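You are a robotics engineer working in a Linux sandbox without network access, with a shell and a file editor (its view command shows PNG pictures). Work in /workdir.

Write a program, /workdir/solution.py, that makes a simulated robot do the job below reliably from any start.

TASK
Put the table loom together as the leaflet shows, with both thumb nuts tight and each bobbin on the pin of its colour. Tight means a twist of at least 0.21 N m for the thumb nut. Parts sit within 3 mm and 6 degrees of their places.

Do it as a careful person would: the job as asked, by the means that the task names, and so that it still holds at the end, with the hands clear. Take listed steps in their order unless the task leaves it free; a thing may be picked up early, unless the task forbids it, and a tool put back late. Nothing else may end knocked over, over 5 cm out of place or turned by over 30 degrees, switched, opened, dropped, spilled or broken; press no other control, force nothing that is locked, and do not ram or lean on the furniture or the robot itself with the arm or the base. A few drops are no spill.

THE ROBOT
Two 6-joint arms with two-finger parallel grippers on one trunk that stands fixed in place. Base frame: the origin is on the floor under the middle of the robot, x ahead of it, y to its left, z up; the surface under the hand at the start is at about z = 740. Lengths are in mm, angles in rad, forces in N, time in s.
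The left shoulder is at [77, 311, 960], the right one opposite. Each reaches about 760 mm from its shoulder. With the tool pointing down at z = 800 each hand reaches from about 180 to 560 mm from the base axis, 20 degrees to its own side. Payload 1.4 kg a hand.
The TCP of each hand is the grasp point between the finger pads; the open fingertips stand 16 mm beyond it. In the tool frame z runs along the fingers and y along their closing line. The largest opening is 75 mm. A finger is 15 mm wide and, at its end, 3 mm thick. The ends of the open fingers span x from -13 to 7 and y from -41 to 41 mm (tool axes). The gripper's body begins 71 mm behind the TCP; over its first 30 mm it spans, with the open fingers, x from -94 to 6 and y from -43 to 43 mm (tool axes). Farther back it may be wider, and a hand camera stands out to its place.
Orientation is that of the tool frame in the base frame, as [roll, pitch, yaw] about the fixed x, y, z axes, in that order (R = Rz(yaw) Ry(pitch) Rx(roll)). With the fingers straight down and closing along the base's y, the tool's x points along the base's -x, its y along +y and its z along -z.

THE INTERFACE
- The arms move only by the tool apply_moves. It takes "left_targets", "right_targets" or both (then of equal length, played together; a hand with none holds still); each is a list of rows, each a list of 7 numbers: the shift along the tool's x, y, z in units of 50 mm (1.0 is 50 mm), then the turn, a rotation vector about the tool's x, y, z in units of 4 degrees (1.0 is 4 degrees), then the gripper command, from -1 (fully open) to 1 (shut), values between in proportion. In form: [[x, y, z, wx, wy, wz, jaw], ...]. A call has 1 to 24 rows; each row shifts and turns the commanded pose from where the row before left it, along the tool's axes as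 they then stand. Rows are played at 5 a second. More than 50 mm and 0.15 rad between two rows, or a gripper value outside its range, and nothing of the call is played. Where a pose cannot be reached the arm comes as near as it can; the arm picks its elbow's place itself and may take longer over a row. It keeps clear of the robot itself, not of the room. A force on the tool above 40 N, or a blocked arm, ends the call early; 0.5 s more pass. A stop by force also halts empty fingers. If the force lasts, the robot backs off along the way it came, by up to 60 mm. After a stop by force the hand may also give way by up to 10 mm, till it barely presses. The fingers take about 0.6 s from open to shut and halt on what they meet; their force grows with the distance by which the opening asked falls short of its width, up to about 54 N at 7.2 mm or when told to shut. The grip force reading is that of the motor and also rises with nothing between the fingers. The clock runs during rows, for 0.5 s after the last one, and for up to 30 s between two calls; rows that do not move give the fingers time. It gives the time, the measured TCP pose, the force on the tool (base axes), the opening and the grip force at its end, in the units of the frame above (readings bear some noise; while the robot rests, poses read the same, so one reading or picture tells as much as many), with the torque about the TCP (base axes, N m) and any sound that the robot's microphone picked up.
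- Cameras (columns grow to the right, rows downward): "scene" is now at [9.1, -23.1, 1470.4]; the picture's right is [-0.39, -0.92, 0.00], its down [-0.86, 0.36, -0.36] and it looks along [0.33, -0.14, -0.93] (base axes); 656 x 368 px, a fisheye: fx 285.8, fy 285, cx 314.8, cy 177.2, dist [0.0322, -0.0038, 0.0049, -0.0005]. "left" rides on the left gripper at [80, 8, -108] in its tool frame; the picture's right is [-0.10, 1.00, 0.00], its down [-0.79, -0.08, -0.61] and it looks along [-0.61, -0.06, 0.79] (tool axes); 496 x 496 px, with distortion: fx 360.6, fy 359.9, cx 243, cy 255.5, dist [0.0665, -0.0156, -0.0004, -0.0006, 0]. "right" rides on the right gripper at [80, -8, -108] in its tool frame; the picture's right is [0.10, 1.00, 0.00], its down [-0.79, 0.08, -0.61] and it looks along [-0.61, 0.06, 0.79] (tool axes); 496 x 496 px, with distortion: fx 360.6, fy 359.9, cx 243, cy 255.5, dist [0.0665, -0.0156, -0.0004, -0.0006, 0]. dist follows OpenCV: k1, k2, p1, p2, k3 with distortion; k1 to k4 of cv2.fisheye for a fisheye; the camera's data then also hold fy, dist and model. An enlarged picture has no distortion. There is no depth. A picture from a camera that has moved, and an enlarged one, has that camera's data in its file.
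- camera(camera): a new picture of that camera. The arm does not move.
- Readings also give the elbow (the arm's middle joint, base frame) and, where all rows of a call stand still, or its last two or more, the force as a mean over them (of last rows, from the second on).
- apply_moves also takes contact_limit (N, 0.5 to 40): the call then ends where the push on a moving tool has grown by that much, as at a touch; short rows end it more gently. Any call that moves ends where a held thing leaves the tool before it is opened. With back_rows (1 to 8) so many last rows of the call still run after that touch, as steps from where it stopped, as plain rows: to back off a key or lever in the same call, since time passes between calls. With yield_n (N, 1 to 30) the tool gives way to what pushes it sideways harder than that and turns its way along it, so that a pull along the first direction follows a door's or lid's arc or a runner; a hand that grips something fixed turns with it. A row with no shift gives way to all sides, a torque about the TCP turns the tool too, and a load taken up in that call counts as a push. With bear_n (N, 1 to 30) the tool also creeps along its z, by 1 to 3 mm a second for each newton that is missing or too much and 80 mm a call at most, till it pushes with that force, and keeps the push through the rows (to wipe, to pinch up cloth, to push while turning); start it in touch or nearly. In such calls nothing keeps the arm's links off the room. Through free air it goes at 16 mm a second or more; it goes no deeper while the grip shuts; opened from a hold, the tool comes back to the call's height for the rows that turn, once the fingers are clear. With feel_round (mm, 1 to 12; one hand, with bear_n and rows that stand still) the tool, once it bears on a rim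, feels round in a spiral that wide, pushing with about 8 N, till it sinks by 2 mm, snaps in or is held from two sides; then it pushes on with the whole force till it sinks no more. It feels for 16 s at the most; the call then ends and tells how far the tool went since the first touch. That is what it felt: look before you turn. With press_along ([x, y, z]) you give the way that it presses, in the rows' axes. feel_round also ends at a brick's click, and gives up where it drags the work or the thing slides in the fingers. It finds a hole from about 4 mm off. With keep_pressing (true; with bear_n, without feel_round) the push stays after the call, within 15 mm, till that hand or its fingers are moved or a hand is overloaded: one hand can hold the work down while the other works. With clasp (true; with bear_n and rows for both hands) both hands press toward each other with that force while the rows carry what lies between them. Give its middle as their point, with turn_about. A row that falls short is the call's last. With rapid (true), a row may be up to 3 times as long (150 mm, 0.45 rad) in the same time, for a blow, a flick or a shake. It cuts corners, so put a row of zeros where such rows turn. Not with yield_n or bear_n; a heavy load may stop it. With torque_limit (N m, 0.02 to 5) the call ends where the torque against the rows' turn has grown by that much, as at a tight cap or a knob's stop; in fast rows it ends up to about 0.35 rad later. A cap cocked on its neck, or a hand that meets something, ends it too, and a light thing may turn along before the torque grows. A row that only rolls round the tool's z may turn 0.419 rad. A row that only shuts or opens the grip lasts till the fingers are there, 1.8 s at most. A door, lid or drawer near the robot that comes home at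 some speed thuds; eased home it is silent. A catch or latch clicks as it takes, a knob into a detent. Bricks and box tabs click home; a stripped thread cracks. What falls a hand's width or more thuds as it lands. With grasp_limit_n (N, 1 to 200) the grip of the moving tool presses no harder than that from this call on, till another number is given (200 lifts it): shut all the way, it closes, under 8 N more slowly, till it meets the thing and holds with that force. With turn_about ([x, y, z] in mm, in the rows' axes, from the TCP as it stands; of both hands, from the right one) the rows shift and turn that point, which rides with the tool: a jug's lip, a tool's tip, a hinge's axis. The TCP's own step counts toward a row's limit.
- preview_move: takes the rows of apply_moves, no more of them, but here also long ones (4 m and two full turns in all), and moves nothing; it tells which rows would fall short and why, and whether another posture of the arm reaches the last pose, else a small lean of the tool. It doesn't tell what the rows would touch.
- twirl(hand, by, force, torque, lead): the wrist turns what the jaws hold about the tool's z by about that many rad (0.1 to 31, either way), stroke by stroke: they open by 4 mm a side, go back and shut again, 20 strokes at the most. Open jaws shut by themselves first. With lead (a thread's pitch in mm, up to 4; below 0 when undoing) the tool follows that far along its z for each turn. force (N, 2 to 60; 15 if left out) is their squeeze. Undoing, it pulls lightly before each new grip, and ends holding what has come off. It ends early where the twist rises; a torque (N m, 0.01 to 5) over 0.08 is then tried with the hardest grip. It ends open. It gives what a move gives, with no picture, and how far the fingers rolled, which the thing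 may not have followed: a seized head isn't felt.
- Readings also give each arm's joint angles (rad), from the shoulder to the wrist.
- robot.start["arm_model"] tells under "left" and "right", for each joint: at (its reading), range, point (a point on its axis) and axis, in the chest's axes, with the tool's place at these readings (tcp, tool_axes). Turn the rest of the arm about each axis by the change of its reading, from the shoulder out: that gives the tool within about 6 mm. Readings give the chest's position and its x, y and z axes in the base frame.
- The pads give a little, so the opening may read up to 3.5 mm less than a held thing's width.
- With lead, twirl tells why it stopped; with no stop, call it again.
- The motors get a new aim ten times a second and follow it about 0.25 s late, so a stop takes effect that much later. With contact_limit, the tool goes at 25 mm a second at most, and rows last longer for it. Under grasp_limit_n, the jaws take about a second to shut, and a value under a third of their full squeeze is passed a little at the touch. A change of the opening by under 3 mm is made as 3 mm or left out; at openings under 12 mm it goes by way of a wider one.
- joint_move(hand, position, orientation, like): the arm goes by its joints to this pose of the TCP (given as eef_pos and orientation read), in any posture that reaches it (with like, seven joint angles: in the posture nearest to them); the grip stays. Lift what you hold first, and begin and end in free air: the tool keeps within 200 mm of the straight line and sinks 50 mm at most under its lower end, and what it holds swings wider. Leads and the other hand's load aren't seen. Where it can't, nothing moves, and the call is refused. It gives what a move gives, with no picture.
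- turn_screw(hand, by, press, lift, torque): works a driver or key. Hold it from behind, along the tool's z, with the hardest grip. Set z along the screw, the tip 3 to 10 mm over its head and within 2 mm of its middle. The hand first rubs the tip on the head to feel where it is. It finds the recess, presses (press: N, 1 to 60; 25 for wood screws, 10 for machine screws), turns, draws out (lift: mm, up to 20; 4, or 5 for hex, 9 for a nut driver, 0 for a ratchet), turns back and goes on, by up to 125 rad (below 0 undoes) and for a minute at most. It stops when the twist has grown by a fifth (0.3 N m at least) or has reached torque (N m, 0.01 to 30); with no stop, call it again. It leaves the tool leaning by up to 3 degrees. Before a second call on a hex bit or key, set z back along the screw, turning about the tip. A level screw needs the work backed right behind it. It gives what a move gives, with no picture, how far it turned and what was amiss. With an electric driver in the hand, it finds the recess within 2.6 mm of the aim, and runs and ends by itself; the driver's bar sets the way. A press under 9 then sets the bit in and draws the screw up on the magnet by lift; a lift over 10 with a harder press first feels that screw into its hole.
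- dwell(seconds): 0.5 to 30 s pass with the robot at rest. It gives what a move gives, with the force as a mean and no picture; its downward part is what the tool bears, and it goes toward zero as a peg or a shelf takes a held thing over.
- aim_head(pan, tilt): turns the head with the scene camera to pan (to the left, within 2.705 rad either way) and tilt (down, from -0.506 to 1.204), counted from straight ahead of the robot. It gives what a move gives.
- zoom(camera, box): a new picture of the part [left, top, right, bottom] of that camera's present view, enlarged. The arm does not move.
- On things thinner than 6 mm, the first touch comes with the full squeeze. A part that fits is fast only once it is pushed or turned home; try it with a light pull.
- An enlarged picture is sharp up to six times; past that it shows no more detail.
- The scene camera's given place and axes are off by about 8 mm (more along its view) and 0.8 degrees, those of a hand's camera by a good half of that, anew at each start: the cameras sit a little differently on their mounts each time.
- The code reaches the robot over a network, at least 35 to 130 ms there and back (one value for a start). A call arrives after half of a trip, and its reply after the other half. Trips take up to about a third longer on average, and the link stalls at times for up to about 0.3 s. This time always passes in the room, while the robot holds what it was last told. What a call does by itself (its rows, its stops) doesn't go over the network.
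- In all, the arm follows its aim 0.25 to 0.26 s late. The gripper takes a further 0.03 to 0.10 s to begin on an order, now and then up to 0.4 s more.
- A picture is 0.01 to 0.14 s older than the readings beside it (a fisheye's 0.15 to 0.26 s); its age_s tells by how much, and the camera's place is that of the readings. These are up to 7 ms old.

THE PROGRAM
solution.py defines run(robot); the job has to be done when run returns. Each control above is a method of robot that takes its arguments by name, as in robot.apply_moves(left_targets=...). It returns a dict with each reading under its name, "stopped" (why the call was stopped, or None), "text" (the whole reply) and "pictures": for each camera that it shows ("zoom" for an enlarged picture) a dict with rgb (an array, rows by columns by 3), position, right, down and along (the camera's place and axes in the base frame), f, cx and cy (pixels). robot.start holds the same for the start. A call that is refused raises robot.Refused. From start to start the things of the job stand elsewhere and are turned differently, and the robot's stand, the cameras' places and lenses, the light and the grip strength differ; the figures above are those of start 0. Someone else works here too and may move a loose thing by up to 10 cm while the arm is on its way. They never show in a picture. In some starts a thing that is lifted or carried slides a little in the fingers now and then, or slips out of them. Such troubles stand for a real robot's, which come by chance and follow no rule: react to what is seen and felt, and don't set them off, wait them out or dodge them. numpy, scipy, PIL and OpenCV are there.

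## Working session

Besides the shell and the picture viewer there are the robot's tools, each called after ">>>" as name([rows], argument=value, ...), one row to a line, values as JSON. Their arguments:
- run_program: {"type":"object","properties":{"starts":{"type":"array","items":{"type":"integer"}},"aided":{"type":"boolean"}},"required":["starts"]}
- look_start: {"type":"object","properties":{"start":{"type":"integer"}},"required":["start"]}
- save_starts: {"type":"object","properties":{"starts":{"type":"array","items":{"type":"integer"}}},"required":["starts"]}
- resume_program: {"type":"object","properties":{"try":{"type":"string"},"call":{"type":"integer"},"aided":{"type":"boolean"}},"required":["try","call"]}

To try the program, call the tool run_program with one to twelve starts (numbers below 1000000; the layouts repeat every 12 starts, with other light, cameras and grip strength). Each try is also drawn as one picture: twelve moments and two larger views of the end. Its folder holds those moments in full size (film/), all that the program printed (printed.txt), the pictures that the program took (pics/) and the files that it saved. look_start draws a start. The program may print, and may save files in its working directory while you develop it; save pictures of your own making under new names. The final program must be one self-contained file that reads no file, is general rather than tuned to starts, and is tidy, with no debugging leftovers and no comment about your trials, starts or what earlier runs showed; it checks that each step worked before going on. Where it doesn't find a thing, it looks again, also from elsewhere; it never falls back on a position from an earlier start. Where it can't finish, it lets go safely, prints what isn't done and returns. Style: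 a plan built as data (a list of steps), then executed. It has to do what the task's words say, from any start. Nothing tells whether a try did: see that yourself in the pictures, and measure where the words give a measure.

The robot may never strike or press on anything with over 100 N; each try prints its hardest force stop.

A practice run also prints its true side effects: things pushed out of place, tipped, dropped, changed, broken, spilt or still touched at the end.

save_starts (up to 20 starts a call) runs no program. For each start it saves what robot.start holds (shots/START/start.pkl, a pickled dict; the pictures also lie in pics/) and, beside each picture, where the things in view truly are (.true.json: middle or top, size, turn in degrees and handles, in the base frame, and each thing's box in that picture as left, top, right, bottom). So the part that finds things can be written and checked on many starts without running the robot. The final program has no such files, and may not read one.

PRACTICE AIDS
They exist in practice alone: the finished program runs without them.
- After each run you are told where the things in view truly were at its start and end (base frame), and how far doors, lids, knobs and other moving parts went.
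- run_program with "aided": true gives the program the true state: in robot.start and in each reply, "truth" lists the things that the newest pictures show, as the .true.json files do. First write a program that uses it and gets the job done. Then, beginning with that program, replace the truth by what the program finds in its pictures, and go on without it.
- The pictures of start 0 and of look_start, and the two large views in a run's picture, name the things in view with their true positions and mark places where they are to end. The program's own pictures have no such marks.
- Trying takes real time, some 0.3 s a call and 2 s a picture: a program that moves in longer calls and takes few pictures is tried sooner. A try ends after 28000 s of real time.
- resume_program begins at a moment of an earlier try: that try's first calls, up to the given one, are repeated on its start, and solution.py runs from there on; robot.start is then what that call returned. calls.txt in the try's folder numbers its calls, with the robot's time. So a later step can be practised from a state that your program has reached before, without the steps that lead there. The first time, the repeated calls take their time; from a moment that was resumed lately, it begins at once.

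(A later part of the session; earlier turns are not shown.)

View /tmp/m.png

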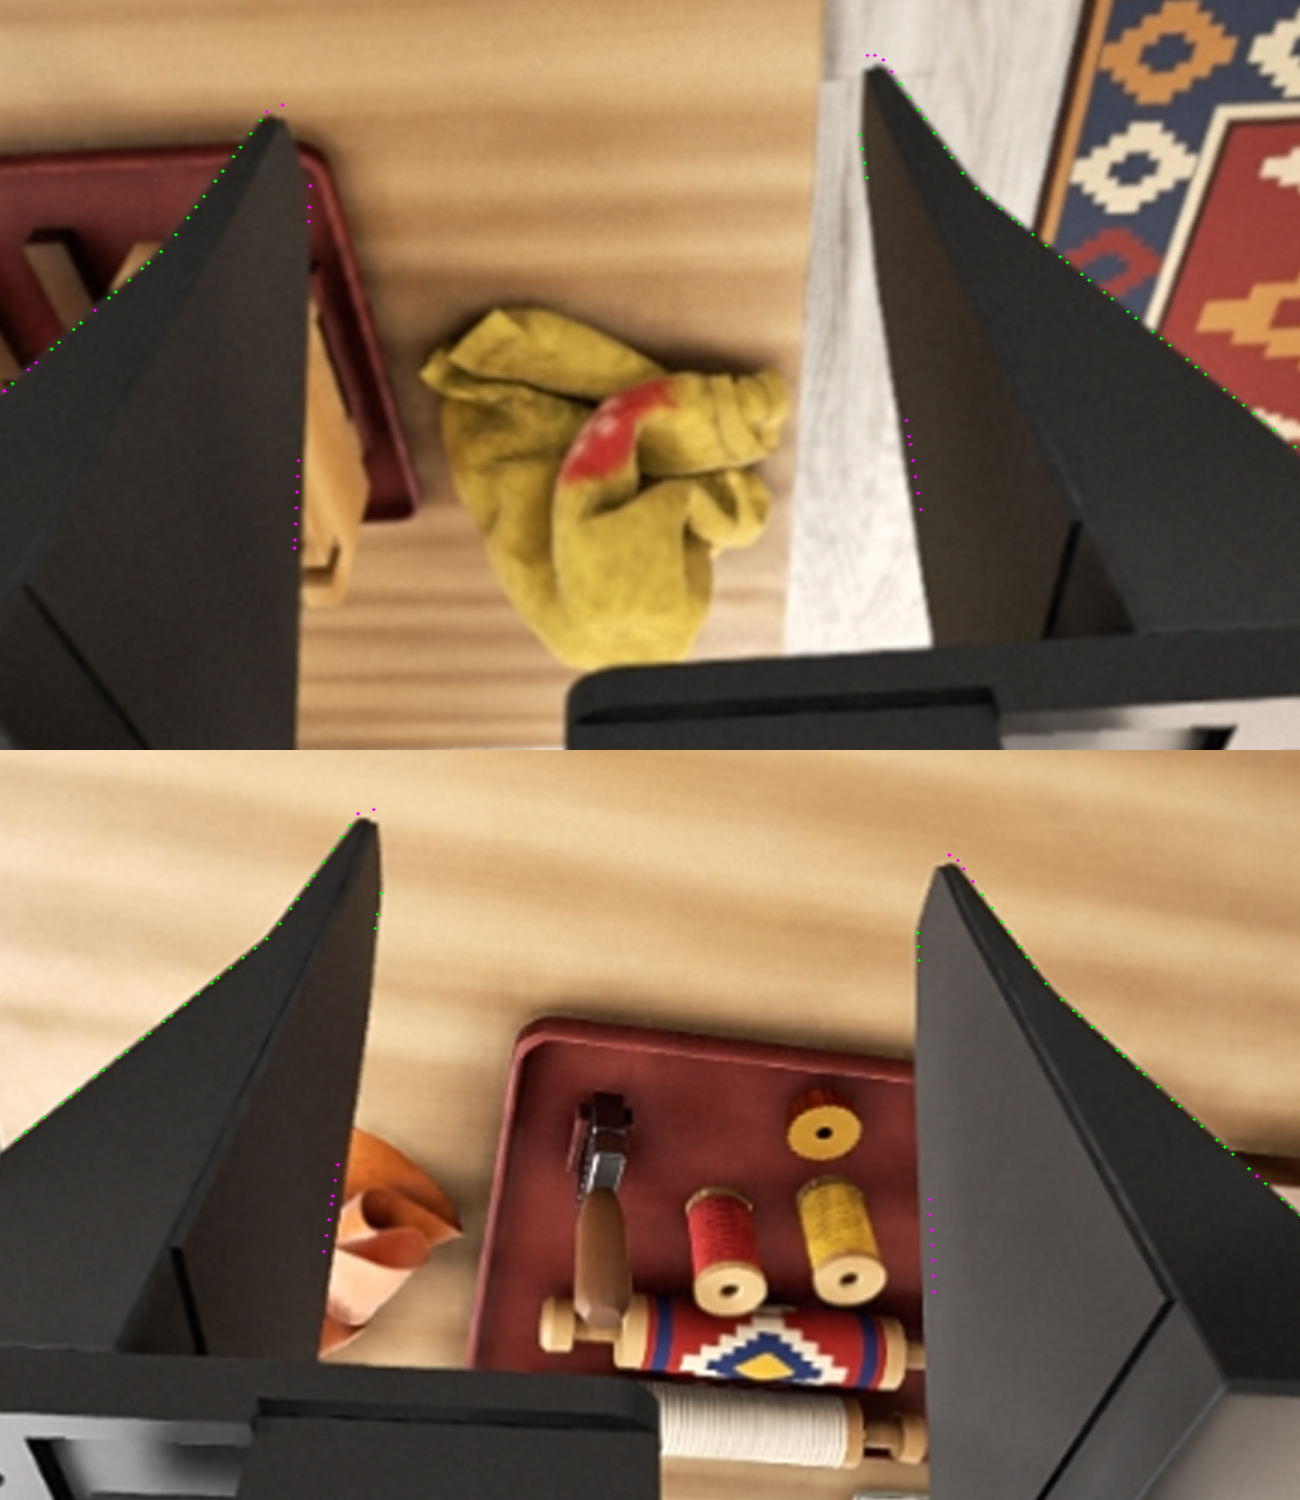

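```bash
cd /workdir && ls -la . src dev runs && wc -l src/* dev/*
```

```text
.:
total 44
drwxr-xr-x  8 agent agent 4096 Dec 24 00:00 .
drwxr-xr-x 22 root  root  4096 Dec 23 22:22 ..
drwxr-xr-x  3 agent agent 4096 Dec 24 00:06 dev
drwxr-xr-x  2 agent agent 4096 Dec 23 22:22 pics
drwxr-xr-x  8 agent agent 4096 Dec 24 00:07 runs
drwxr-xr-x 14 agent agent 4096 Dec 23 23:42 shots
-rw-r--r--  1 agent agent 4141 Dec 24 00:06 solution.py
drwxr-xr-x  2 agent agent 4096 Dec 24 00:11 src
drwxr-xr-x  3 agent agent 4096 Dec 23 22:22 start0

dev:
total 32
drwxr-xr-x 3 agent agent 4096 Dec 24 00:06 .
drwxr-xr-x 8 agent agent 4096 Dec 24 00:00 ..
drwxr-xr-x 2 agent agent 4096 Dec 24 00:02 __pycache__
-rw-r--r-- 1 agent agent 1537 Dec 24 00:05 calib1.py
-rw-r--r-- 1 agent agent 1734 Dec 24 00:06 head0.py
-rw-r--r-- 1 agent agent 1814 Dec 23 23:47 kin.py
-rw-r--r-- 1 agent agent 1372 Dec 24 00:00 lib.py
-rw-r--r-- 1 agent agent  717 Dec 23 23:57 mont.py

runs:
total 32
drwxr-xr-x 8 agent agent 4096 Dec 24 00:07 .
drwxr-xr-x 8 agent agent 4096 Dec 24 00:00 ..
drwxr-xr-x 3 agent agent 4096 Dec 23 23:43 002_start1
drwxr-xr-x 4 agent agent 4096 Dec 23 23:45 003_start0
drwxr-xr-x 4 agent agent 4096 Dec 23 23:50 004_start0
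drwxr-xr-x 4 agent agent 4096 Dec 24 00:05 005_start0
drwxr-xr-x 4 agent agent 4096 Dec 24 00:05 005_start12
drwxr-xr-x 4 agent agent 4096 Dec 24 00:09 006_start0

src:
total 48
drwxr-xr-x 2 agent agent  4096 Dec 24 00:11 .
drwxr-xr-x 8 agent agent  4096 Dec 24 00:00 ..
-rw-r--r-- 1 agent agent  2613 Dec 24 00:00 10_geom.py
-rw-r--r-- 1 agent agent  7043 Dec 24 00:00 20_shape.py
-rw-r--r-- 1 agent agent  3931 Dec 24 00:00 25_parts.py
-rw-r--r-- 1 agent agent 12946 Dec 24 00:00 30_vision.py
-rw-r--r-- 1 agent agent  6219 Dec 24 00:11 40_kinematics.py
    103 src/10_geom.py
    129 src/20_shape.py
    108 src/25_parts.py
    263 src/30_vision.py
    123 src/40_kinematics.py
      0 dev/__pycache__
     27 dev/calib1.py
     29 dev/head0.py
     40 dev/kin.py
     28 dev/lib.py
     12 dev/mont.py
    862 totalwc: dev/__pycache__: Is a directory
```

```bash
cd /workdir && cat src/10_geom.py src/20_shape.py src/25_parts.py
```

```text
import itertools

import cv2
import numpy as np
from scipy.spatial import ConvexHull
from scipy.spatial.transform import Rotation

# ---------------------------------------------------------------------------
# Rigid motions (mm and rad)
# ---------------------------------------------------------------------------

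DEG = np.pi / 180
EX, EY, EZ = np.eye(3)


def unit(v):
    v = np.asarray(v, float)
    return v / np.maximum(np.linalg.norm(v, axis=-1, keepdims=True), 1e-12)


def skew(v):
    return np.array([[0, -v[2], v[1]], [v[2], 0, -v[0]], [-v[1], v[0], 0.0]])


def rot(w):
    """The matrix of a rotation vector."""
    angle = np.linalg.norm(w)
    if angle < 1e-12:
        return np.eye(3)
    k = skew(np.asarray(w) / angle)
    return np.eye(3) + np.sin(angle) * k + (1 - np.cos(angle)) * k @ k


def rotvec(r):
    """The rotation vector of a matrix."""
    v = np.array([r[2, 1] - r[1, 2], r[0, 2] - r[2, 0], r[1, 0] - r[0, 1]]) / 2
    sin, cos = np.linalg.norm(v), (np.trace(r) - 1) / 2
    if cos < -0.9:
        return Rotation.from_matrix(r).as_rotvec()
    return v * (np.arctan2(sin, cos) / sin) if sin > 1e-12 else v


def pose(p=(0, 0, 0), r=None):
    m = np.eye(4)
    m[:3, 3] = p
    if r is not None:
        m[:3, :3] = r
    return m


def flat(x, y, z, yaw=0.0):
    """An upright pose."""
    return pose((x, y, z), rot(EZ * yaw))


def inv(m):
    return pose(-m[:3, :3].T @ m[:3, 3], m[:3, :3].T)


def apply(m, points):
    return np.asarray(points, float) @ m[:3, :3].T + m[:3, 3]


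def nudge(m, step):
    """A pose shifted by step[:3] and turned by step[3:] about its own origin, in its parent's axes."""
    return pose(m[:3, 3] + step[:3], rot(step[3:]) @ m[:3, :3])


def gap(a, b):
    """The step that nudges pose a to pose b."""
    return np.r_[b[:3, 3] - a[:3, 3], rotvec(b[:3, :3] @ a[:3, :3].T)]


def shifted(m, shift):
    return pose(m[:3, 3] + shift, m[:3, :3])


def raised(m, height):
    return shifted(m, EZ * height)


def turned(m, centre, w):
    """A pose turned by the rotation vector w about a point."""
    r = rot(w)
    return pose(centre + r @ (m[:3, 3] - centre), r @ m[:3, :3])


def heading(m):
    return np.arctan2(m[1, 0], m[0, 0])


def lean_of(m):
    """The angle between a pose's z axis and the vertical."""
    return np.arccos(np.clip(m[2, 2], -1, 1))


def wrap(angle, period=2 * np.pi):
    return (angle + period / 2) % period - period / 2


def spread(shift, turn):
    """A pose covariance from standard deviations in mm and degrees."""
    return np.diag(np.r_[np.ones(3) * shift, np.ones(3) * np.asarray(turn) * DEG] ** 2)


# ---------------------------------------------------------------------------
# Shapes: edges to look for in pictures, and convex solids that hide and collide
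# ---------------------------------------------------------------------------

class Shape:
    SPACING = 1.0
    PLANES = 14

    def __init__(self):
        self.edges = []     # rows of: point, tangent, two face normals, way to the darker side, weight
        self.tubes = []     # rows of: point on the axis, axis, radius, slope, weight
        self.solids = []    # rows of planes: normal, offset
        self.corners = []

    def line(self, a, b, n1, n2=None, dark=(0, 0, 0), weight=1.0, trim=1.0):
        a, b = np.array(a, float), np.array(b, float)
        length = np.linalg.norm(b - a)
        along = (b - a) / length
        trim = min(trim, length / 3)
        for s in np.linspace(trim, length - trim, max(1, round((length - 2 * trim) / self.SPACING) + 1)):
            self.edges.append([*(a + s * along), *along, *n1, *(n1 if n2 is None else n2), *dark, weight])

    def ring(self, centre, axis, radius, n1, n2=None, dark=0, weight=1.0):
        """A circle; its face normals are given as (outward, along the axis), its darker side as outward."""
        u = unit(np.cross(axis, EX if abs(axis[0]) < 0.9 else EY))
        v = np.cross(axis, u)
        n2 = n1 if n2 is None else n2
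        for a in np.linspace(0, 2 * np.pi, round(2 * np.pi * radius / self.SPACING), endpoint=False):
            out = u * np.cos(a) + v * np.sin(a)
            self.edges.append([*(centre + radius * out), *np.cross(axis, out), *(n1[0] * out + n1[1] * axis),
                               *(n2[0] * out + n2[1] * axis), *(dark * out), weight])

    def solid(self, points):
        points = np.array(points, float)
        planes = ConvexHull(points).equations
        planes = planes[np.unique(planes.round(4), axis=0, return_index=True)[1]]
        self.solids.append(planes)
        self.corners.extend(points)

    def block(self, xs, ys, zs):
        self.solid(list(itertools.product(xs, ys, zs)))

    def prism(self, outline, half, skip=(), weight=1.0):
        """The edges of an anticlockwise outline in (x, z), drawn out from y = -half to half."""
        points = np.array([(x, 0, z) for x, z in outline], float)
        normals = unit(np.cross(np.roll(points, -1, 0) - points, -EY))
        for i, (a, b) in enumerate(zip(points, np.roll(points, -1, 0))):
            if i not in skip:
                for side in (-1, 1):
                    self.line(a + side * half * EY, b + side * half * EY, normals[i], side * EY, weight=weight)
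            if i not in skip and (i - 1) % len(points) not in skip:
                self.line(a - half * EY, a + half * EY, normals[i - 1], normals[i], weight=weight)

    def pocket(self, x, y, z, half_x, half_y):
        """The rim of a dark rectangular hole in a top face."""
        for side in (-1, 1):
            self.line((x - half_x, y + side * half_y, z), (x + half_x, y + side * half_y, z), EZ, dark=-side * EY)
            self.line((x + side * half_x, y - half_y, z), (x + side * half_x, y + half_y, z), EZ, dark=-side * EX)

    def lathe(self, origin, axis, profile, rings=(), bare=(), weight=1.0):
        """A turned part from (height, radius) pairs; rings names the corners that show as edges."""
        origin = np.array(origin, float)
        points = np.array([(profile[0][0], 0), *profile, (profile[-1][0], 0)], float)
        steps = np.diff(points, axis=0)
        normals = unit(steps * (1, -1))
        for i in rings:
            self.ring(origin + profile[i][0] * axis, axis, profile[i][1], normals[i], normals[i + 1], weight=weight)
        u = unit(np.cross(axis, EX if abs(axis[0]) < 0.9 else EY))
        round_ = [rot(axis * a) @ u for a in np.arange(12) * np.pi / 6]
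        for i, ((h0, r0), (h1, r1)) in enumerate(zip(profile, profile[1:])):
            if h1 - h0 < 0.5:
                continue
            self.solid([origin + h * axis + r * out for h, r in ((h0, r0), (h1, r1)) for out in round_])
            slope = (r1 - r0) / (h1 - h0)
            for h in np.arange(h0 + 0.7, h1 - 0.6, self.SPACING) if i not in bare else ():
                self.tubes.append([*(origin + h * axis), *axis, r0 + slope * (h - h0), slope, weight])

    def finish(self):
        self.edges = np.array(self.edges, float).reshape(-1, 16)
        self.tubes = np.array(self.tubes, float).reshape(-1, 9)
        most = max(len(s) for s in self.solids)
        self.solids = np.array([np.vstack([s, np.repeat(s[:1], most - len(s), 0)]) for s in self.solids])
        self.corners = np.array(self.corners)
        self.low, self.high = self.corners.min(0), self.corners.max(0)
        self.middle = (self.low + self.high) / 2
        self.radius = np.linalg.norm(self.corners - self.middle, axis=1).max()
        return self

    def outline(self, eye):
        """Points, tangents, darker sides and weights of the edges that face an eye."""
        e = self.edges
        sight = unit(eye - e[:, :3])
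        facing = np.maximum((sight * e[:, 6:9]).sum(1), (sight * e[:, 9:12]).sum(1)) > 0.06
        found = [e[facing][:, [0, 1, 2, 3, 4, 5, 12, 13, 14, 15]]]
        if len(self.tubes):
            centre, axis, radius, slope, weight = np.split(self.tubes, [3, 6, 7, 8], axis=1)
            height = ((eye - centre) * axis).sum(1, keepdims=True)
            across = eye - centre - height * axis
            cos = (radius + slope * height) / np.maximum(np.linalg.norm(across, axis=1, keepdims=True), 1e-6)
            sin = np.sqrt(np.maximum(1 - cos ** 2, 0))
            for side in (-1, 1):
                out = cos * unit(across) + side * sin * np.cross(axis, unit(across))
                rows = np.hstack([centre + radius * out, unit(axis + slope * out), 0 * out, weight])
                found.append(rows[np.abs(cos[:, 0]) < 0.9])
        return np.split(np.vstack(found), [3, 6, 9], axis=1)

    def hides(self, eye, points, grow):
        """Which points are hidden from an eye by the solids, grown by a margin."""
        rays = points - eye
        length = np.linalg.norm(rays, axis=1)
        nearest = np.clip(rays @ (self.middle - eye) / length ** 2, 0, 1)
        near = np.linalg.norm(eye + nearest[:, None] * rays - self.middle, axis=1) < self.radius + max(grow, 0)
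        hidden = np.zeros(len(points), bool)
        if near.any():
            normals = self.solids[..., :3]
            start = (normals @ eye + self.solids[..., 3] - grow)[..., None]
            rate = normals @ rays[near].T
            rate[np.abs(rate) < 1e-9] = 1e-9
            cross = -start / rate
            enter = np.where(rate < 0, cross, 0).max(1).clip(0)
            leave = np.where(rate > 0, cross, 1).min(1).clip(max=1)
            hidden[near] = (enter < leave).any(0)
        return hidden

    def distance(self, points):
        """A lower bound of each point's distance from the solids; below zero inside."""
        return (self.solids[..., :3] @ points.T + self.solids[..., 3:]).max(1).min(0)


# The loom's measures. Each part's origin is the middle of its underside, a roller's its centre.
TABLE_Z = 740.0
TRAY_FLOOR = 4.0
BOARD_TOP = 22.0
FRAME_X, SIDE_Y = 25.0, 75.0
TENON = 14.0
SIDE_TOP, STUD_TOP = 84.0, 106.0
NOTCH_X, NOTCH_DEPTH, AXLE = 60.0, 20.0, 7.0
PIN_X, PIN_YS, PIN_TOP = -100.0, (78.0, 36.0, -6.0), 52.0
COMB_Y = -64.0


def board_shape():
    s = Shape()
    s.prism([(-125, 0), (125, 0), (125, BOARD_TOP), (-125, BOARD_TOP)], 100, skip=(0,))
    for side in (-1, 1):
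        s.line((side * 125, -100, 0), (side * 125, 100, 0), side * EX, weight=0.3)
        s.line((-125, side * 100, 0), (125, side * 100, 0), side * EY, weight=0.3)
        for end in (-1, 1):
            s.pocket(FRAME_X + end * 50, side * SIDE_Y, BOARD_TOP, 15.4, 8.3)
    s.block((-125, 125), (-100, 100), (0, BOARD_TOP))
    s.pocket(FRAME_X, 0, BOARD_TOP, 5.3, 60.3)
    s.pocket(PIN_X, COMB_Y, BOARD_TOP, 6.3, 22.4)
    for y in PIN_YS:
        s.ring(np.array([PIN_X, y, BOARD_TOP + 0.2]), EZ, 18, (0, 1))
        s.lathe((PIN_X, y, 0), EZ, [(BOARD_TOP, 3), (PIN_TOP - 1.5, 3), (PIN_TOP, 1.5)], bare=(1,), weight=0.6)
    return s.finish()


def side_shape():
    s = Shape()
    floor = SIDE_TOP - NOTCH_DEPTH
    half = [(35, TENON), (35, 0), (65, 0), (65, TENON), (85, TENON), (85, SIDE_TOP), (69, SIDE_TOP), (69, floor),
            (51, floor), (51, SIDE_TOP)]
    s.prism(half + [(-x, z) for x, z in half[::-1]], 8)
    s.block((-85, 85), (-8, 8), (TENON, floor))
    s.block((-51, 51), (-8, 8), (TENON, SIDE_TOP))
    s.lathe((0, 0, 0), EZ, [(SIDE_TOP, 3), (STUD_TOP - 1.5, 3), (STUD_TOP, 1.5)], bare=(1,), weight=0.6)
    for end in (-1, 1):
        s.block((end * 69, end * 85), (-8, 8), (TENON, SIDE_TOP))
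        s.block((end * 35, end * 65), (-8, 8), (0, TENON + 1))
        s.lathe((end * 34, 0, 0), EZ, [(SIDE_TOP, 3), (SIDE_TOP + 6.5, 3), (SIDE_TOP + 8, 1.5)], rings=(0,), bare=(1,))
    return s.finish()


def rail_shape():
    s = Shape()
    s.prism([(-85, 0), (85, 0), (85, 12), (-85, 12)], 9)
    s.block((-85, 85), (-9, 9), (0, 12))
    for x in (-34, 0, 34):
        s.ring(np.array([x, 0, 12.0]), EZ, 3.7, (0, 1), dark=-1)
    return s.finish()


def heddle_shape():
    s = Shape()
    s.prism([(-60, 0), (60, 0), (60, 118), (-60, 118)], 5)
    s.block((-60, 60), (-5, 5), (0, 118))
    return s.finish()


def roller_shape():
    s = Shape()
    half = [(65, 16), (65, AXLE), (85, AXLE), (85, 12), (96, 12), (99, 9)]
    s.lathe((0, 0, 0), EX, [(-h, r) for h, r in half[::-1]] + half, rings=(0, 2, 5, 6, 9, 11))
    for end in (-1, 1):
        s.ring(EX * end * 56, EX, 16, (1, 0))
    return s.finish()


def bobbin_shape():
    s = Shape()
    s.lathe((0, 0, 0), EZ, [(0, 14), (3, 14), (3, 13), (42, 13), (42, 14), (45, 14)], rings=(0, 4, 5))
    s.ring(EZ * 45, EZ, 3.7, (0, 1), dark=-1, weight=0.5)
    return s.finish()


def nut_shape():
    s = Shape()
    s.lathe((0, 0, 0), EZ, [(0, 14.3), (15, 14.3)], rings=(0, 1))
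    s.ring(EZ * 15, EZ, 3.3, (0, 1), dark=-1)
    return s.finish()


def comb_shape():
    s = Shape()
    s.prism([(-22, 0), (22, 0), (22, 36), (-22, 36)], 6)
    s.block((-22, 22), (-6, 6), (0, 36))
    s.lathe((0, 0, 0), EZ, [(36, 6), (50, 8), (80, 10), (88, 9.5), (92, 6.5)], rings=(4,))
    return s.finish()


def tray_shape():
    s = Shape()
    for side in (-1, 1):
        s.line((side * 125, -115, 12), (side * 125, 115, 12), EZ, weight=0.2)
        s.line((-110, side * 130, 12), (110, side * 130, 12), EZ, weight=0.2)
        s.block((side * 120, side * 125), (-130, 130), (0, 14))
        s.block((-125, 125), (side * 125, side * 130), (0, 14))
    s.block((-125, 125), (-130, 130), (0, TRAY_FLOOR))
    return s.finish()


SHAPES = {'board': board_shape(), 'side': side_shape(), 'rail': rail_shape(), 'heddle': heddle_shape(),
          'roller': roller_shape(), 'bobbin': bobbin_shape(), 'nut': nut_shape(), 'comb': comb_shape(),
          'tray': tray_shape()}
```

```bash
cd /workdir && cat src/30_vision.py src/40_kinematics.py
```

```text
# ---------------------------------------------------------------------------
# Vision: fit the shapes' edges to the edges in pictures
# ---------------------------------------------------------------------------

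class Node:
    """A frame in the world's tree: a thing, a hand or a camera."""

    def __init__(self, name, local, shape=None, parent=None, cov=None, margin=0.0):
        self.name, self.local, self.shape, self.parent, self.cov = name, local, shape, parent, cov
        self.margin = margin

    @property
    def world(self):
        return self.local if self.parent is None else self.parent.world @ self.local

    @property
    def at(self):
        return self.world[:3, 3]

    def rides_on(self, other):
        return self is other or (self.parent is not None and self.parent.rides_on(other))

    def attach(self, parent):
        world = self.world
        self.parent = parent
        self.local = world if parent is None else inv(parent.world) @ world


class Picture:
    """An enlarged picture (it has no distortion) and the node of the camera that took it."""
    BINS = 8

    def __init__(self, data, camera):
        self.camera = camera
        self.rgb = np.asarray(data['rgb'])
        self.f, self.centre = data['f'], np.array([data['cx'], data['cy']])
        self.size = np.array(self.rgb.shape[1::-1])
        self.tone = cv2.GaussianBlur(np.log(self.rgb.astype(np.float32) + 40), (0, 0), 0.7)
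        self.maps = {}

    def project(self, points):
        """Pixels and camera coordinates of points in the world."""
        c = apply(inv(self.camera.world), points)
        return self.centre + self.f * c[..., :2] / np.maximum(c[..., 2:], 1e-3), c

    def rays(self, pixels):
        flat_ = (np.asarray(pixels, float) - self.centre) / self.f
        return unit(np.concatenate([flat_, np.ones_like(flat_[..., :1])], -1)) @ self.camera.world[:3, :3].T

    def inside(self, pixels, border=2):
        return ((pixels > border) & (pixels < self.size - 1 - border)).all(-1)

    def sample(self, image, pixels):
        grid = pixels.astype(np.float32).reshape(len(pixels), -1, 2)
        return cv2.remap(image, grid, None, cv2.INTER_LINEAR, borderMode=cv2.BORDER_REPLICATE).reshape(
            *pixels.shape[:-1], -1)

    def nearness(self, width):
        """For each direction of an edge, how near each pixel is to such an edge."""
        if 'distance' not in self.maps:
            smooth = cv2.GaussianBlur(self.tone, (0, 0), 0.8)
            gx, gy = (cv2.Sobel(smooth, cv2.CV_32F, *d) / 8 for d in ((1, 0), (0, 1)))
            floor = max(0.012, 2.5 * np.median(np.hypot(gx, gy).max(2)))
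            angle = np.arctan2(2 * (gx * gy).sum(2), (gx * gx - gy * gy).sum(2)) / 2
            ridge = cv2.Canny((gx * 8000).astype(np.int16), (gy * 8000).astype(np.int16),
                              8000 * floor, 16000 * floor, L2gradient=True) > 0
            self.maps['distance'] = np.array([
                cv2.distanceTransform(np.uint8(~(ridge & (np.abs(wrap(angle - a, np.pi)) < 0.33))), cv2.DIST_L2, 3)
                for a in np.arange(self.BINS) * np.pi / self.BINS])
        if width not in self.maps:
            near = np.exp(-0.5 * (np.minimum(self.maps['distance'], 99) / width) ** 2)
            self.maps[width] = near - 0.6 * np.array([cv2.blur(n, (int(20 + 6 * width),) * 2) for n in near])
        return self.maps[width]


class Probes:
    """The visible edge points of one thing in one picture."""

    def __init__(self, picture, node, blockers, pitch=5.0):
        self.picture, self.node = picture, node
        eye, world = picture.camera.at, node.world
        points, tangents, dark, weight = node.shape.outline(apply(inv(world), eye))
        there = apply(world, points)
        pixels, c = picture.project(there)
        ahead = picture.project(apply(world, points + tangents * Shape.SPACING))[0] - pixels
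        length = np.linalg.norm(ahead, axis=1)
        keep = picture.inside(pixels, 4) & (c[:, 2] > 20) & (length * c[:, 2] > 0.12 * picture.f * Shape.SPACING)
        run = np.cumsum(np.minimum(length * keep, pitch)) // pitch
        keep &= np.diff(run, prepend=-1) > 0
        for other in blockers:
            if keep.any() and other is not node:
                back = inv(other.world)
                keep[keep] = ~other.shape.hides(apply(back, eye), apply(back, there[keep]), other.margin - 0.3)
        if keep.any():
            keep[keep] = ~node.shape.hides(apply(inv(world), eye), points[keep], -0.3)
        self.points, self.weight = points[keep], weight[keep, 0]
        self.along = unit(ahead[keep])
        self.normal = self.along[:, ::-1] * (-1, 1)
        darker = picture.project(apply(world, points[keep] + dark[keep] * 0.1))[0] - pixels[keep]
        self.sign = -np.sign(np.round((darker * self.normal).sum(1), 6))
        self.peaks = self.strength = self.miss = None

    def __len__(self):
        return len(self.points)

    def pixels(self):
        return self.picture.project(apply(self.node.world, self.points))[0]

    def slopes(self, free):
        """The points' pixels, and how they move with a nudge of each free node."""
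        there = apply(self.node.world, self.points)
        pixels, c = self.picture.project(there)
        axes = self.picture.camera.world[:3, :3].T
        by_point = (axes[:2] - (c[:, :2] / c[:, 2:])[:, :, None] * axes[2]) * (self.picture.f / c[:, 2])[:, None, None]
        slopes = np.zeros((len(c), 2, 6 * len(free)))
        for i, node in enumerate(free):
            share = int(self.node.rides_on(node)) - int(self.picture.camera.rides_on(node))
            if share:
                frame = np.eye(3) if node.parent is None else node.parent.world[:3, :3]
                slopes[..., 6 * i:6 * i + 3] = share * by_point @ frame
                slopes[..., 6 * i + 3:6 * i + 6] = share * np.cross((there - node.at)[:, None], by_point) @ frame
        return pixels, slopes

    def measure(self, reach):
        """Find the picture's edges across each point, within reach pixels."""
        self.origin = self.pixels()
        steps = np.arange(-reach - 1, reach + 1.01, 0.5)
        grid = (self.origin[:, None, None] + steps[:, None, None] * self.normal[:, None, None]
                + np.arange(-2, 3)[:, None] * self.along[:, None, None])
        strips = self.picture.sample(self.picture.tone, grid)
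        change = (strips[:, 2:] - strips[:, :-2]).mean(2)
        size = np.linalg.norm(change, axis=2)
        size[self.sign[:, None] * change.sum(2) < 0] *= 0.1
        left, mid, right = size[:, :-2], size[:, 1:-1], size[:, 2:]
        top = (mid >= left) & (mid > right) & (mid > 0.022) & (mid > 1.8 * np.quantile(size, 0.25, axis=1)[:, None])
        place = steps[2:-2] + 0.25 * (left - right) / np.minimum(left - 2 * mid + right, -1e-9)
        strength = np.where(top, mid, 0)
        order = np.argsort(-strength, axis=1)[:, :4]
        self.peaks = np.take_along_axis(np.where(top, place, 99), order, 1)
        self.strength = np.take_along_axis(strength, order, 1)

    def pull(self, pixels, width):
        """Each point's offset to its likeliest edge, and the trust in it."""
        offset = self.peaks - ((pixels - self.origin) * self.normal).sum(1)[:, None]
        merit = self.strength / (self.strength + 0.06) / (1 + (offset / width) ** 2) ** 2
        best = merit.argmax(1)[:, None]
        self.miss = np.take_along_axis(offset, best, 1)[:, 0]
        return self.miss, np.take_along_axis(merit, best, 1)[:, 0] * self.weight


class Fit:
    """Moves the free nodes, held by their covariances, till the things' edges lie on those in the pictures."""
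    NOISE = 1.0

    def __init__(self, pictures, things, free, blockers):
        self.pictures, self.things, self.free, self.blockers = pictures, things, free, blockers
        self.prior = [node.local for node in free]
        self.cov = np.zeros((6 * len(free),) * 2)
        for i, node in enumerate(free):
            self.cov[6 * i:6 * i + 6, 6 * i:6 * i + 6] = node.cov
        self.stiffness = np.linalg.inv(self.cov)
        self.probes, self.posterior = [], self.cov
        self.random = np.random.default_rng(0)

    def place(self, locals_):
        for node, local in zip(self.free, locals_):
            node.local = local

    def move(self, step):
        self.place([nudge(node.local, s) for node, s in zip(self.free, step.reshape(-1, 6))])

    def strain(self):
        return np.concatenate([gap(prior, node.local) for prior, node in zip(self.prior, self.free)])

    def probe(self, pitch=5.0):
        found = (Probes(p, node, self.blockers, pitch) for p in self.pictures for node in self.things)
        self.probes = [p for p in found if len(p)]

    def search(self, count=3):
        """Draw poses from the covariances, narrow in on those near many edges, and return the best few."""
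        self.probe(9.0)
        if not self.probes:
            return [np.zeros(len(self.cov))]
        root = np.linalg.cholesky(self.cov)
        thin = max(1, round(sum(map(len, self.probes)) / 260))
        sets = []
        for p in self.probes:
            pixels, slopes = p.slopes(self.free)
            bins = np.round(np.arctan2(p.normal[:, 1], p.normal[:, 0]) / np.pi * Picture.BINS).astype(int)
            sets.append((p.picture, pixels[::thin], slopes[::thin] @ root, bins[::thin] % Picture.BINS,
                         p.weight[::thin] * thin))
        moves = np.vstack([s[2].reshape(-1, len(root)) for s in sets])
        gains, modes = np.linalg.eigh(moves.T @ moves / len(moves))
        gains = np.sqrt(np.maximum(gains, 1e-9))

        def score(draws, width):
            total = -0.7 * (draws ** 2).sum(1)
            for picture, pixels, slopes, bins, weight in sets:
                at = (slopes.reshape(-1, len(root)) @ draws.T).reshape(len(pixels), 2, -1) + pixels[..., None] + 0.5
                u, v = (at[:, k].astype(np.int32).clip(0, picture.size[k] - 1) for k in (0, 1))
                total += weight @ picture.nearness(width)[bins[:, None], v, u]
            return total

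        def distinct(draws, scores, apart, most):
            chosen, open_ = [], np.ones(len(draws), bool)
            seen = draws @ modes * gains
            while open_.any() and len(chosen) < most:
                chosen.append(np.where(open_, scores, -np.inf).argmax())
                open_ &= np.linalg.norm(seen - seen[chosen[-1]], axis=1) > apart
            return draws[chosen]

        widths = [w for w in (12, 8, 5, 3.5, 2.5, 1.7, 1.2) if w < max(gains.max() / 2, 2.6)]
        draws = self.random.normal(size=(4000 if gains.max() > 6 else 1200, len(root))) * 1.2
        draws[0] = 0
        for width in widths + widths[-1:]:
            kept = distinct(draws, score(draws, width), 0.8 * width, 24)
            size = np.minimum(0.55, 0.55 * width / gains)
            jitter = (self.random.normal(size=(len(kept), 50, len(root))) * size) @ modes.T
            jitter *= self.random.uniform(0.2, 1.3, (len(kept), 50, 1))
            jitter[:, 0] = 0
            draws = (kept[:, None] + jitter).reshape(-1, len(root))
        return list(distinct(draws, score(draws, widths[-1]), 2.5, count) @ root.T)

    def refine(self, stages=((7, 2.5), (4, 1.2), (3, 0.7))):
        for reach, width in stages:
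            self.probe()
            for p in self.probes:
                p.measure(reach)
            for _ in range(4):
                normal, pull = self.stiffness.copy(), -self.stiffness @ self.strain()
                self.merit = -0.5 * self.strain() @ self.stiffness @ self.strain()
                for p in self.probes:
                    pixels, slopes = p.slopes(self.free)
                    rows = np.einsum('nk,nkj->nj', p.normal, slopes)
                    offset, trust = p.pull(pixels, width)
                    normal += rows.T @ (rows * trust[:, None]) / self.NOISE ** 2
                    pull += rows.T @ (offset * trust) / self.NOISE ** 2
                    self.merit += trust.sum()
                self.move(np.linalg.solve(normal, pull))
        self.posterior = np.linalg.inv(normal)
        return self.merit

    def run(self, count=3):
        tried = []
        for step in self.search(count):
            self.place(self.prior)
            self.move(step)
            tried.append((self.refine(((6, 2.0), (3, 1.0))), [node.local for node in self.free]))
        self.place(max(tried, key=lambda t: t[0])[1])
        self.refine(((4, 1.0), (3, 0.7)))
        return self

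    def support(self, node):
        """The share of a thing's visible edge points that lie on an edge, and their number."""
        own = [p for p in self.probes if p.node is node]
        total = sum(p.weight.sum() for p in own)
        return (sum(p.weight[np.abs(p.miss) < 1.0].sum() for p in own) / total if total else 0.0), total

    def cov_of(self, node):
        i = 6 * self.free.index(node)
        return self.posterior[i:i + 6, i:i + 6]


# ---------------------------------------------------------------------------
# The arm's geometry
# ---------------------------------------------------------------------------

JOINTS = [0, 1, 3, 4, 5, 6]
FINGER_EDGE, FINGER_TIP = 6.5, 13.0


def finger_shape(side):
    """A finger, with its pad in the plane y = 0."""
    s = Shape()
    tip, knee, heel, foot = ((FINGER_EDGE, side * y, z) for y, z in ((2.3, 12), (6.6, -16), (23.5, -55), (24.2, -64)))
    pad_tip, pad_heel = (-4.5, 0, 12.5), (-38, side * 2.5, -27)
    s.line(tip, knee, EX, dark=-side * EY)
    s.line(knee, heel, EX, dark=-side * EY)
    s.line(pad_tip, pad_heel, -side * EY, dark=EX, weight=0.5)
    s.line((FINGER_EDGE, 0, 12.5), (FINGER_EDGE, side * 2.3, 12.2), EX, dark=-EZ, weight=3, trim=0.7)
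    s.solid([tip, knee, (FINGER_EDGE, 0, 12.5), pad_tip, (-4.5, side * 2.3, 12), (FINGER_EDGE, 0, -16),
             (-29, 0, -16), (-29, side * 6.6, -16)])
    s.solid([knee, heel, foot, (FINGER_EDGE, side * 2.5, -16), (FINGER_EDGE, side * 3, -64), (-29, side * 2, -16),
             (-29, side * 6.6, -16), (-75, side * 3, -64), (-75, side * 24, -64)])
    return s.finish()


def palm_shape():
    s = Shape()
    s.block((-94, 6), (-46, 46), (-88, -64))
    s.lathe((-44, 0, 0), EZ, [(-200, 30), (-88, 30)], bare=(0,))
    s.block((-20, 75), (-6, 6), (-124, -116))
    s.block((78, 104), (-20, 20), (-134, -110))
    return s.finish()


def finger_points():
    """Points on the surface of the finger on the +y side, with its pad in the plane y = 0."""
    points = []
    for z, far, inner, outer in ((FINGER_TIP, -5, 0, 2.3), (8, -9, 0, 3), (3, -13, 0, 3.8), (-3, -18, 0, 4.7),
                                 (-9, -23, 0, 5.5), (-16, -29, 2, 6.6), (-24, -36, 2.5, 10), (-32, -46, 2.7, 13.5),
                                 (-41, -60, 3, 17.5), (-50, -94, 3, 21.5), (-63, -94, 4, 24)):
        for x in np.linspace(far, FINGER_EDGE, 2 + int((FINGER_EDGE - far) // 9)):
            points += [(x, inner, z), (x, outer, z)]
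    return np.array(points)


def palm_balls(side):
    """Balls (centre and radius) that cover the gripper's body, the camera and its stalk."""
    balls = [(x, y, -76, 12) for x in np.linspace(-84, -4, 6) for y in np.linspace(-46, 46, 7)
             if x in (-84, -4) or abs(y) == 46 or y == 0]
    balls += [(-44, 0, z, 31) for z in (-110, -135, -160, -185)]
    balls += [(x, side * 8 * (x + 44) / 134, -120, 7) for x in range(-10, 80, 9)]
    balls += [(88, side * 8, -118, 19)]
    return np.array(balls, float)


class Linkage:
    """One arm as its motors read it: a turret, three joints in one plane, a sideways wrist and a roll."""

    def __init__(self, model, chest):
        self.rest = np.array(model['at'])[JOINTS]
        self.limits = np.array(model['range'])[JOINTS]
        self.points = apply(chest, np.array(model['point'])[JOINTS])
        self.axes = unit(np.array(model['axis'])[JOINTS] @ chest[:3, :3].T)
        self.tool = chest @ pose(model['tcp'], Rotation.from_matrix(np.array(model['tool_axes']).T).as_matrix())
        p, a = self.points, self.axes
        wrist = p[4] + a[4] * ((p[5] - p[4]) @ a[4])
        self.wrist = apply(inv(self.tool), wrist)
        out = unit(np.cross(a[1], EZ))
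        self.shoulder = np.array([(p[1] - p[0]) @ out, p[1][2]])
        links = np.array([p[2] - p[1], p[3] - p[2], wrist - p[3]])
        self.lengths = np.hypot(links @ out, links[:, 2])
        self.senses = np.sign([a[0][2], 1, 1, 1, a[4] @ out, a[5] @ self.tool[:3, 2]])
        self.zero = self.rest - self.angles(self.tool[None])[0][0] * self.senses

    def forward(self, q, stretch=(0, 0, 0)):
        """The tool's pose, the joints' places and their axes."""
        m, points, axes = np.eye(4), [], []
        for i, (p, a) in enumerate(zip(self.points, self.axes)):
            if 2 <= i <= 4:
                m = shifted(m, stretch[i - 2] * unit(apply(m, p) - points[-1]))
            points.append(apply(m, p))
            axes.append(m[:3, :3] @ a)
            r = rot(a * (q[i] - self.rest[i]))
            m = m @ pose(p - r @ p, r)
        return m @ self.tool, np.array(points), np.array(axes)

    def angles(self, tools):
        """For many tool poses: geometric joint angles, reach to spare, and balls that cover the arm."""
        x, z = tools[:, :3, 0], tools[:, :3, 2]
        wrist = tools[:, :3, 3] + tools[:, :3, :3] @ self.wrist
        out = unit((wrist - self.points[0]) * (1, 1, 0))
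        normal = np.cross(EZ, out)
        sideways = (z * normal).sum(1)
        link = unit(z - sideways[:, None] * normal)
        hinge = np.cross(link, normal)
        upper, fore, short = self.lengths
        end = wrist - short * link
        u, v = ((end - self.points[0]) * out).sum(1) - self.shoulder[0], self.shoulder[1] - end[:, 2]
        span = np.hypot(u, v)
        bend = np.arccos(np.clip((span ** 2 - upper ** 2 - fore ** 2) / (2 * upper * fore), -1, 1))
        dip = np.arctan2(v, u) - np.arctan2(fore * np.sin(bend), upper + fore * np.cos(bend))
        pitch = np.arctan2(-link[:, 2], (link * out).sum(1))
        angles = np.stack([np.arctan2(out[:, 1], out[:, 0]), dip, bend, pitch - dip - bend,
                           np.arcsin(np.clip(sideways, -1, 1)),
                           np.arctan2((np.cross(-hinge, x) * z).sum(1), (-hinge * x).sum(1))], 1)
        back = -np.cos(dip + bend)[:, None] * out + np.sin(dip + bend)[:, None] * EZ
        balls = [(wrist + 50 * hinge, 38), (end, 45)] + [(end + d * back, 40) for d in (50, 100, 150, 200, 250)]
        return angles, upper + fore - span, np.stack([np.c_[c, np.full(len(c), r)] for c, r in balls], 1)

    def inverse(self, tools):
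        """For many tool poses: joint angles, reach to spare, room to the joints' ends, and the arm's balls."""
        angles, spare, balls = self.angles(tools)
        q = self.zero + angles * self.senses
        return q, spare, np.minimum(q - self.limits[:, 0], self.limits[:, 1] - q).min(1), balls

    def solve(self, tool):
        """Joint angles that give a pose exactly."""
        aim = tool
        for _ in range(3):
            q = self.inverse(aim[None])[0][0]
            aim = nudge(aim, gap(self.forward(q)[0], tool))
        return q
```

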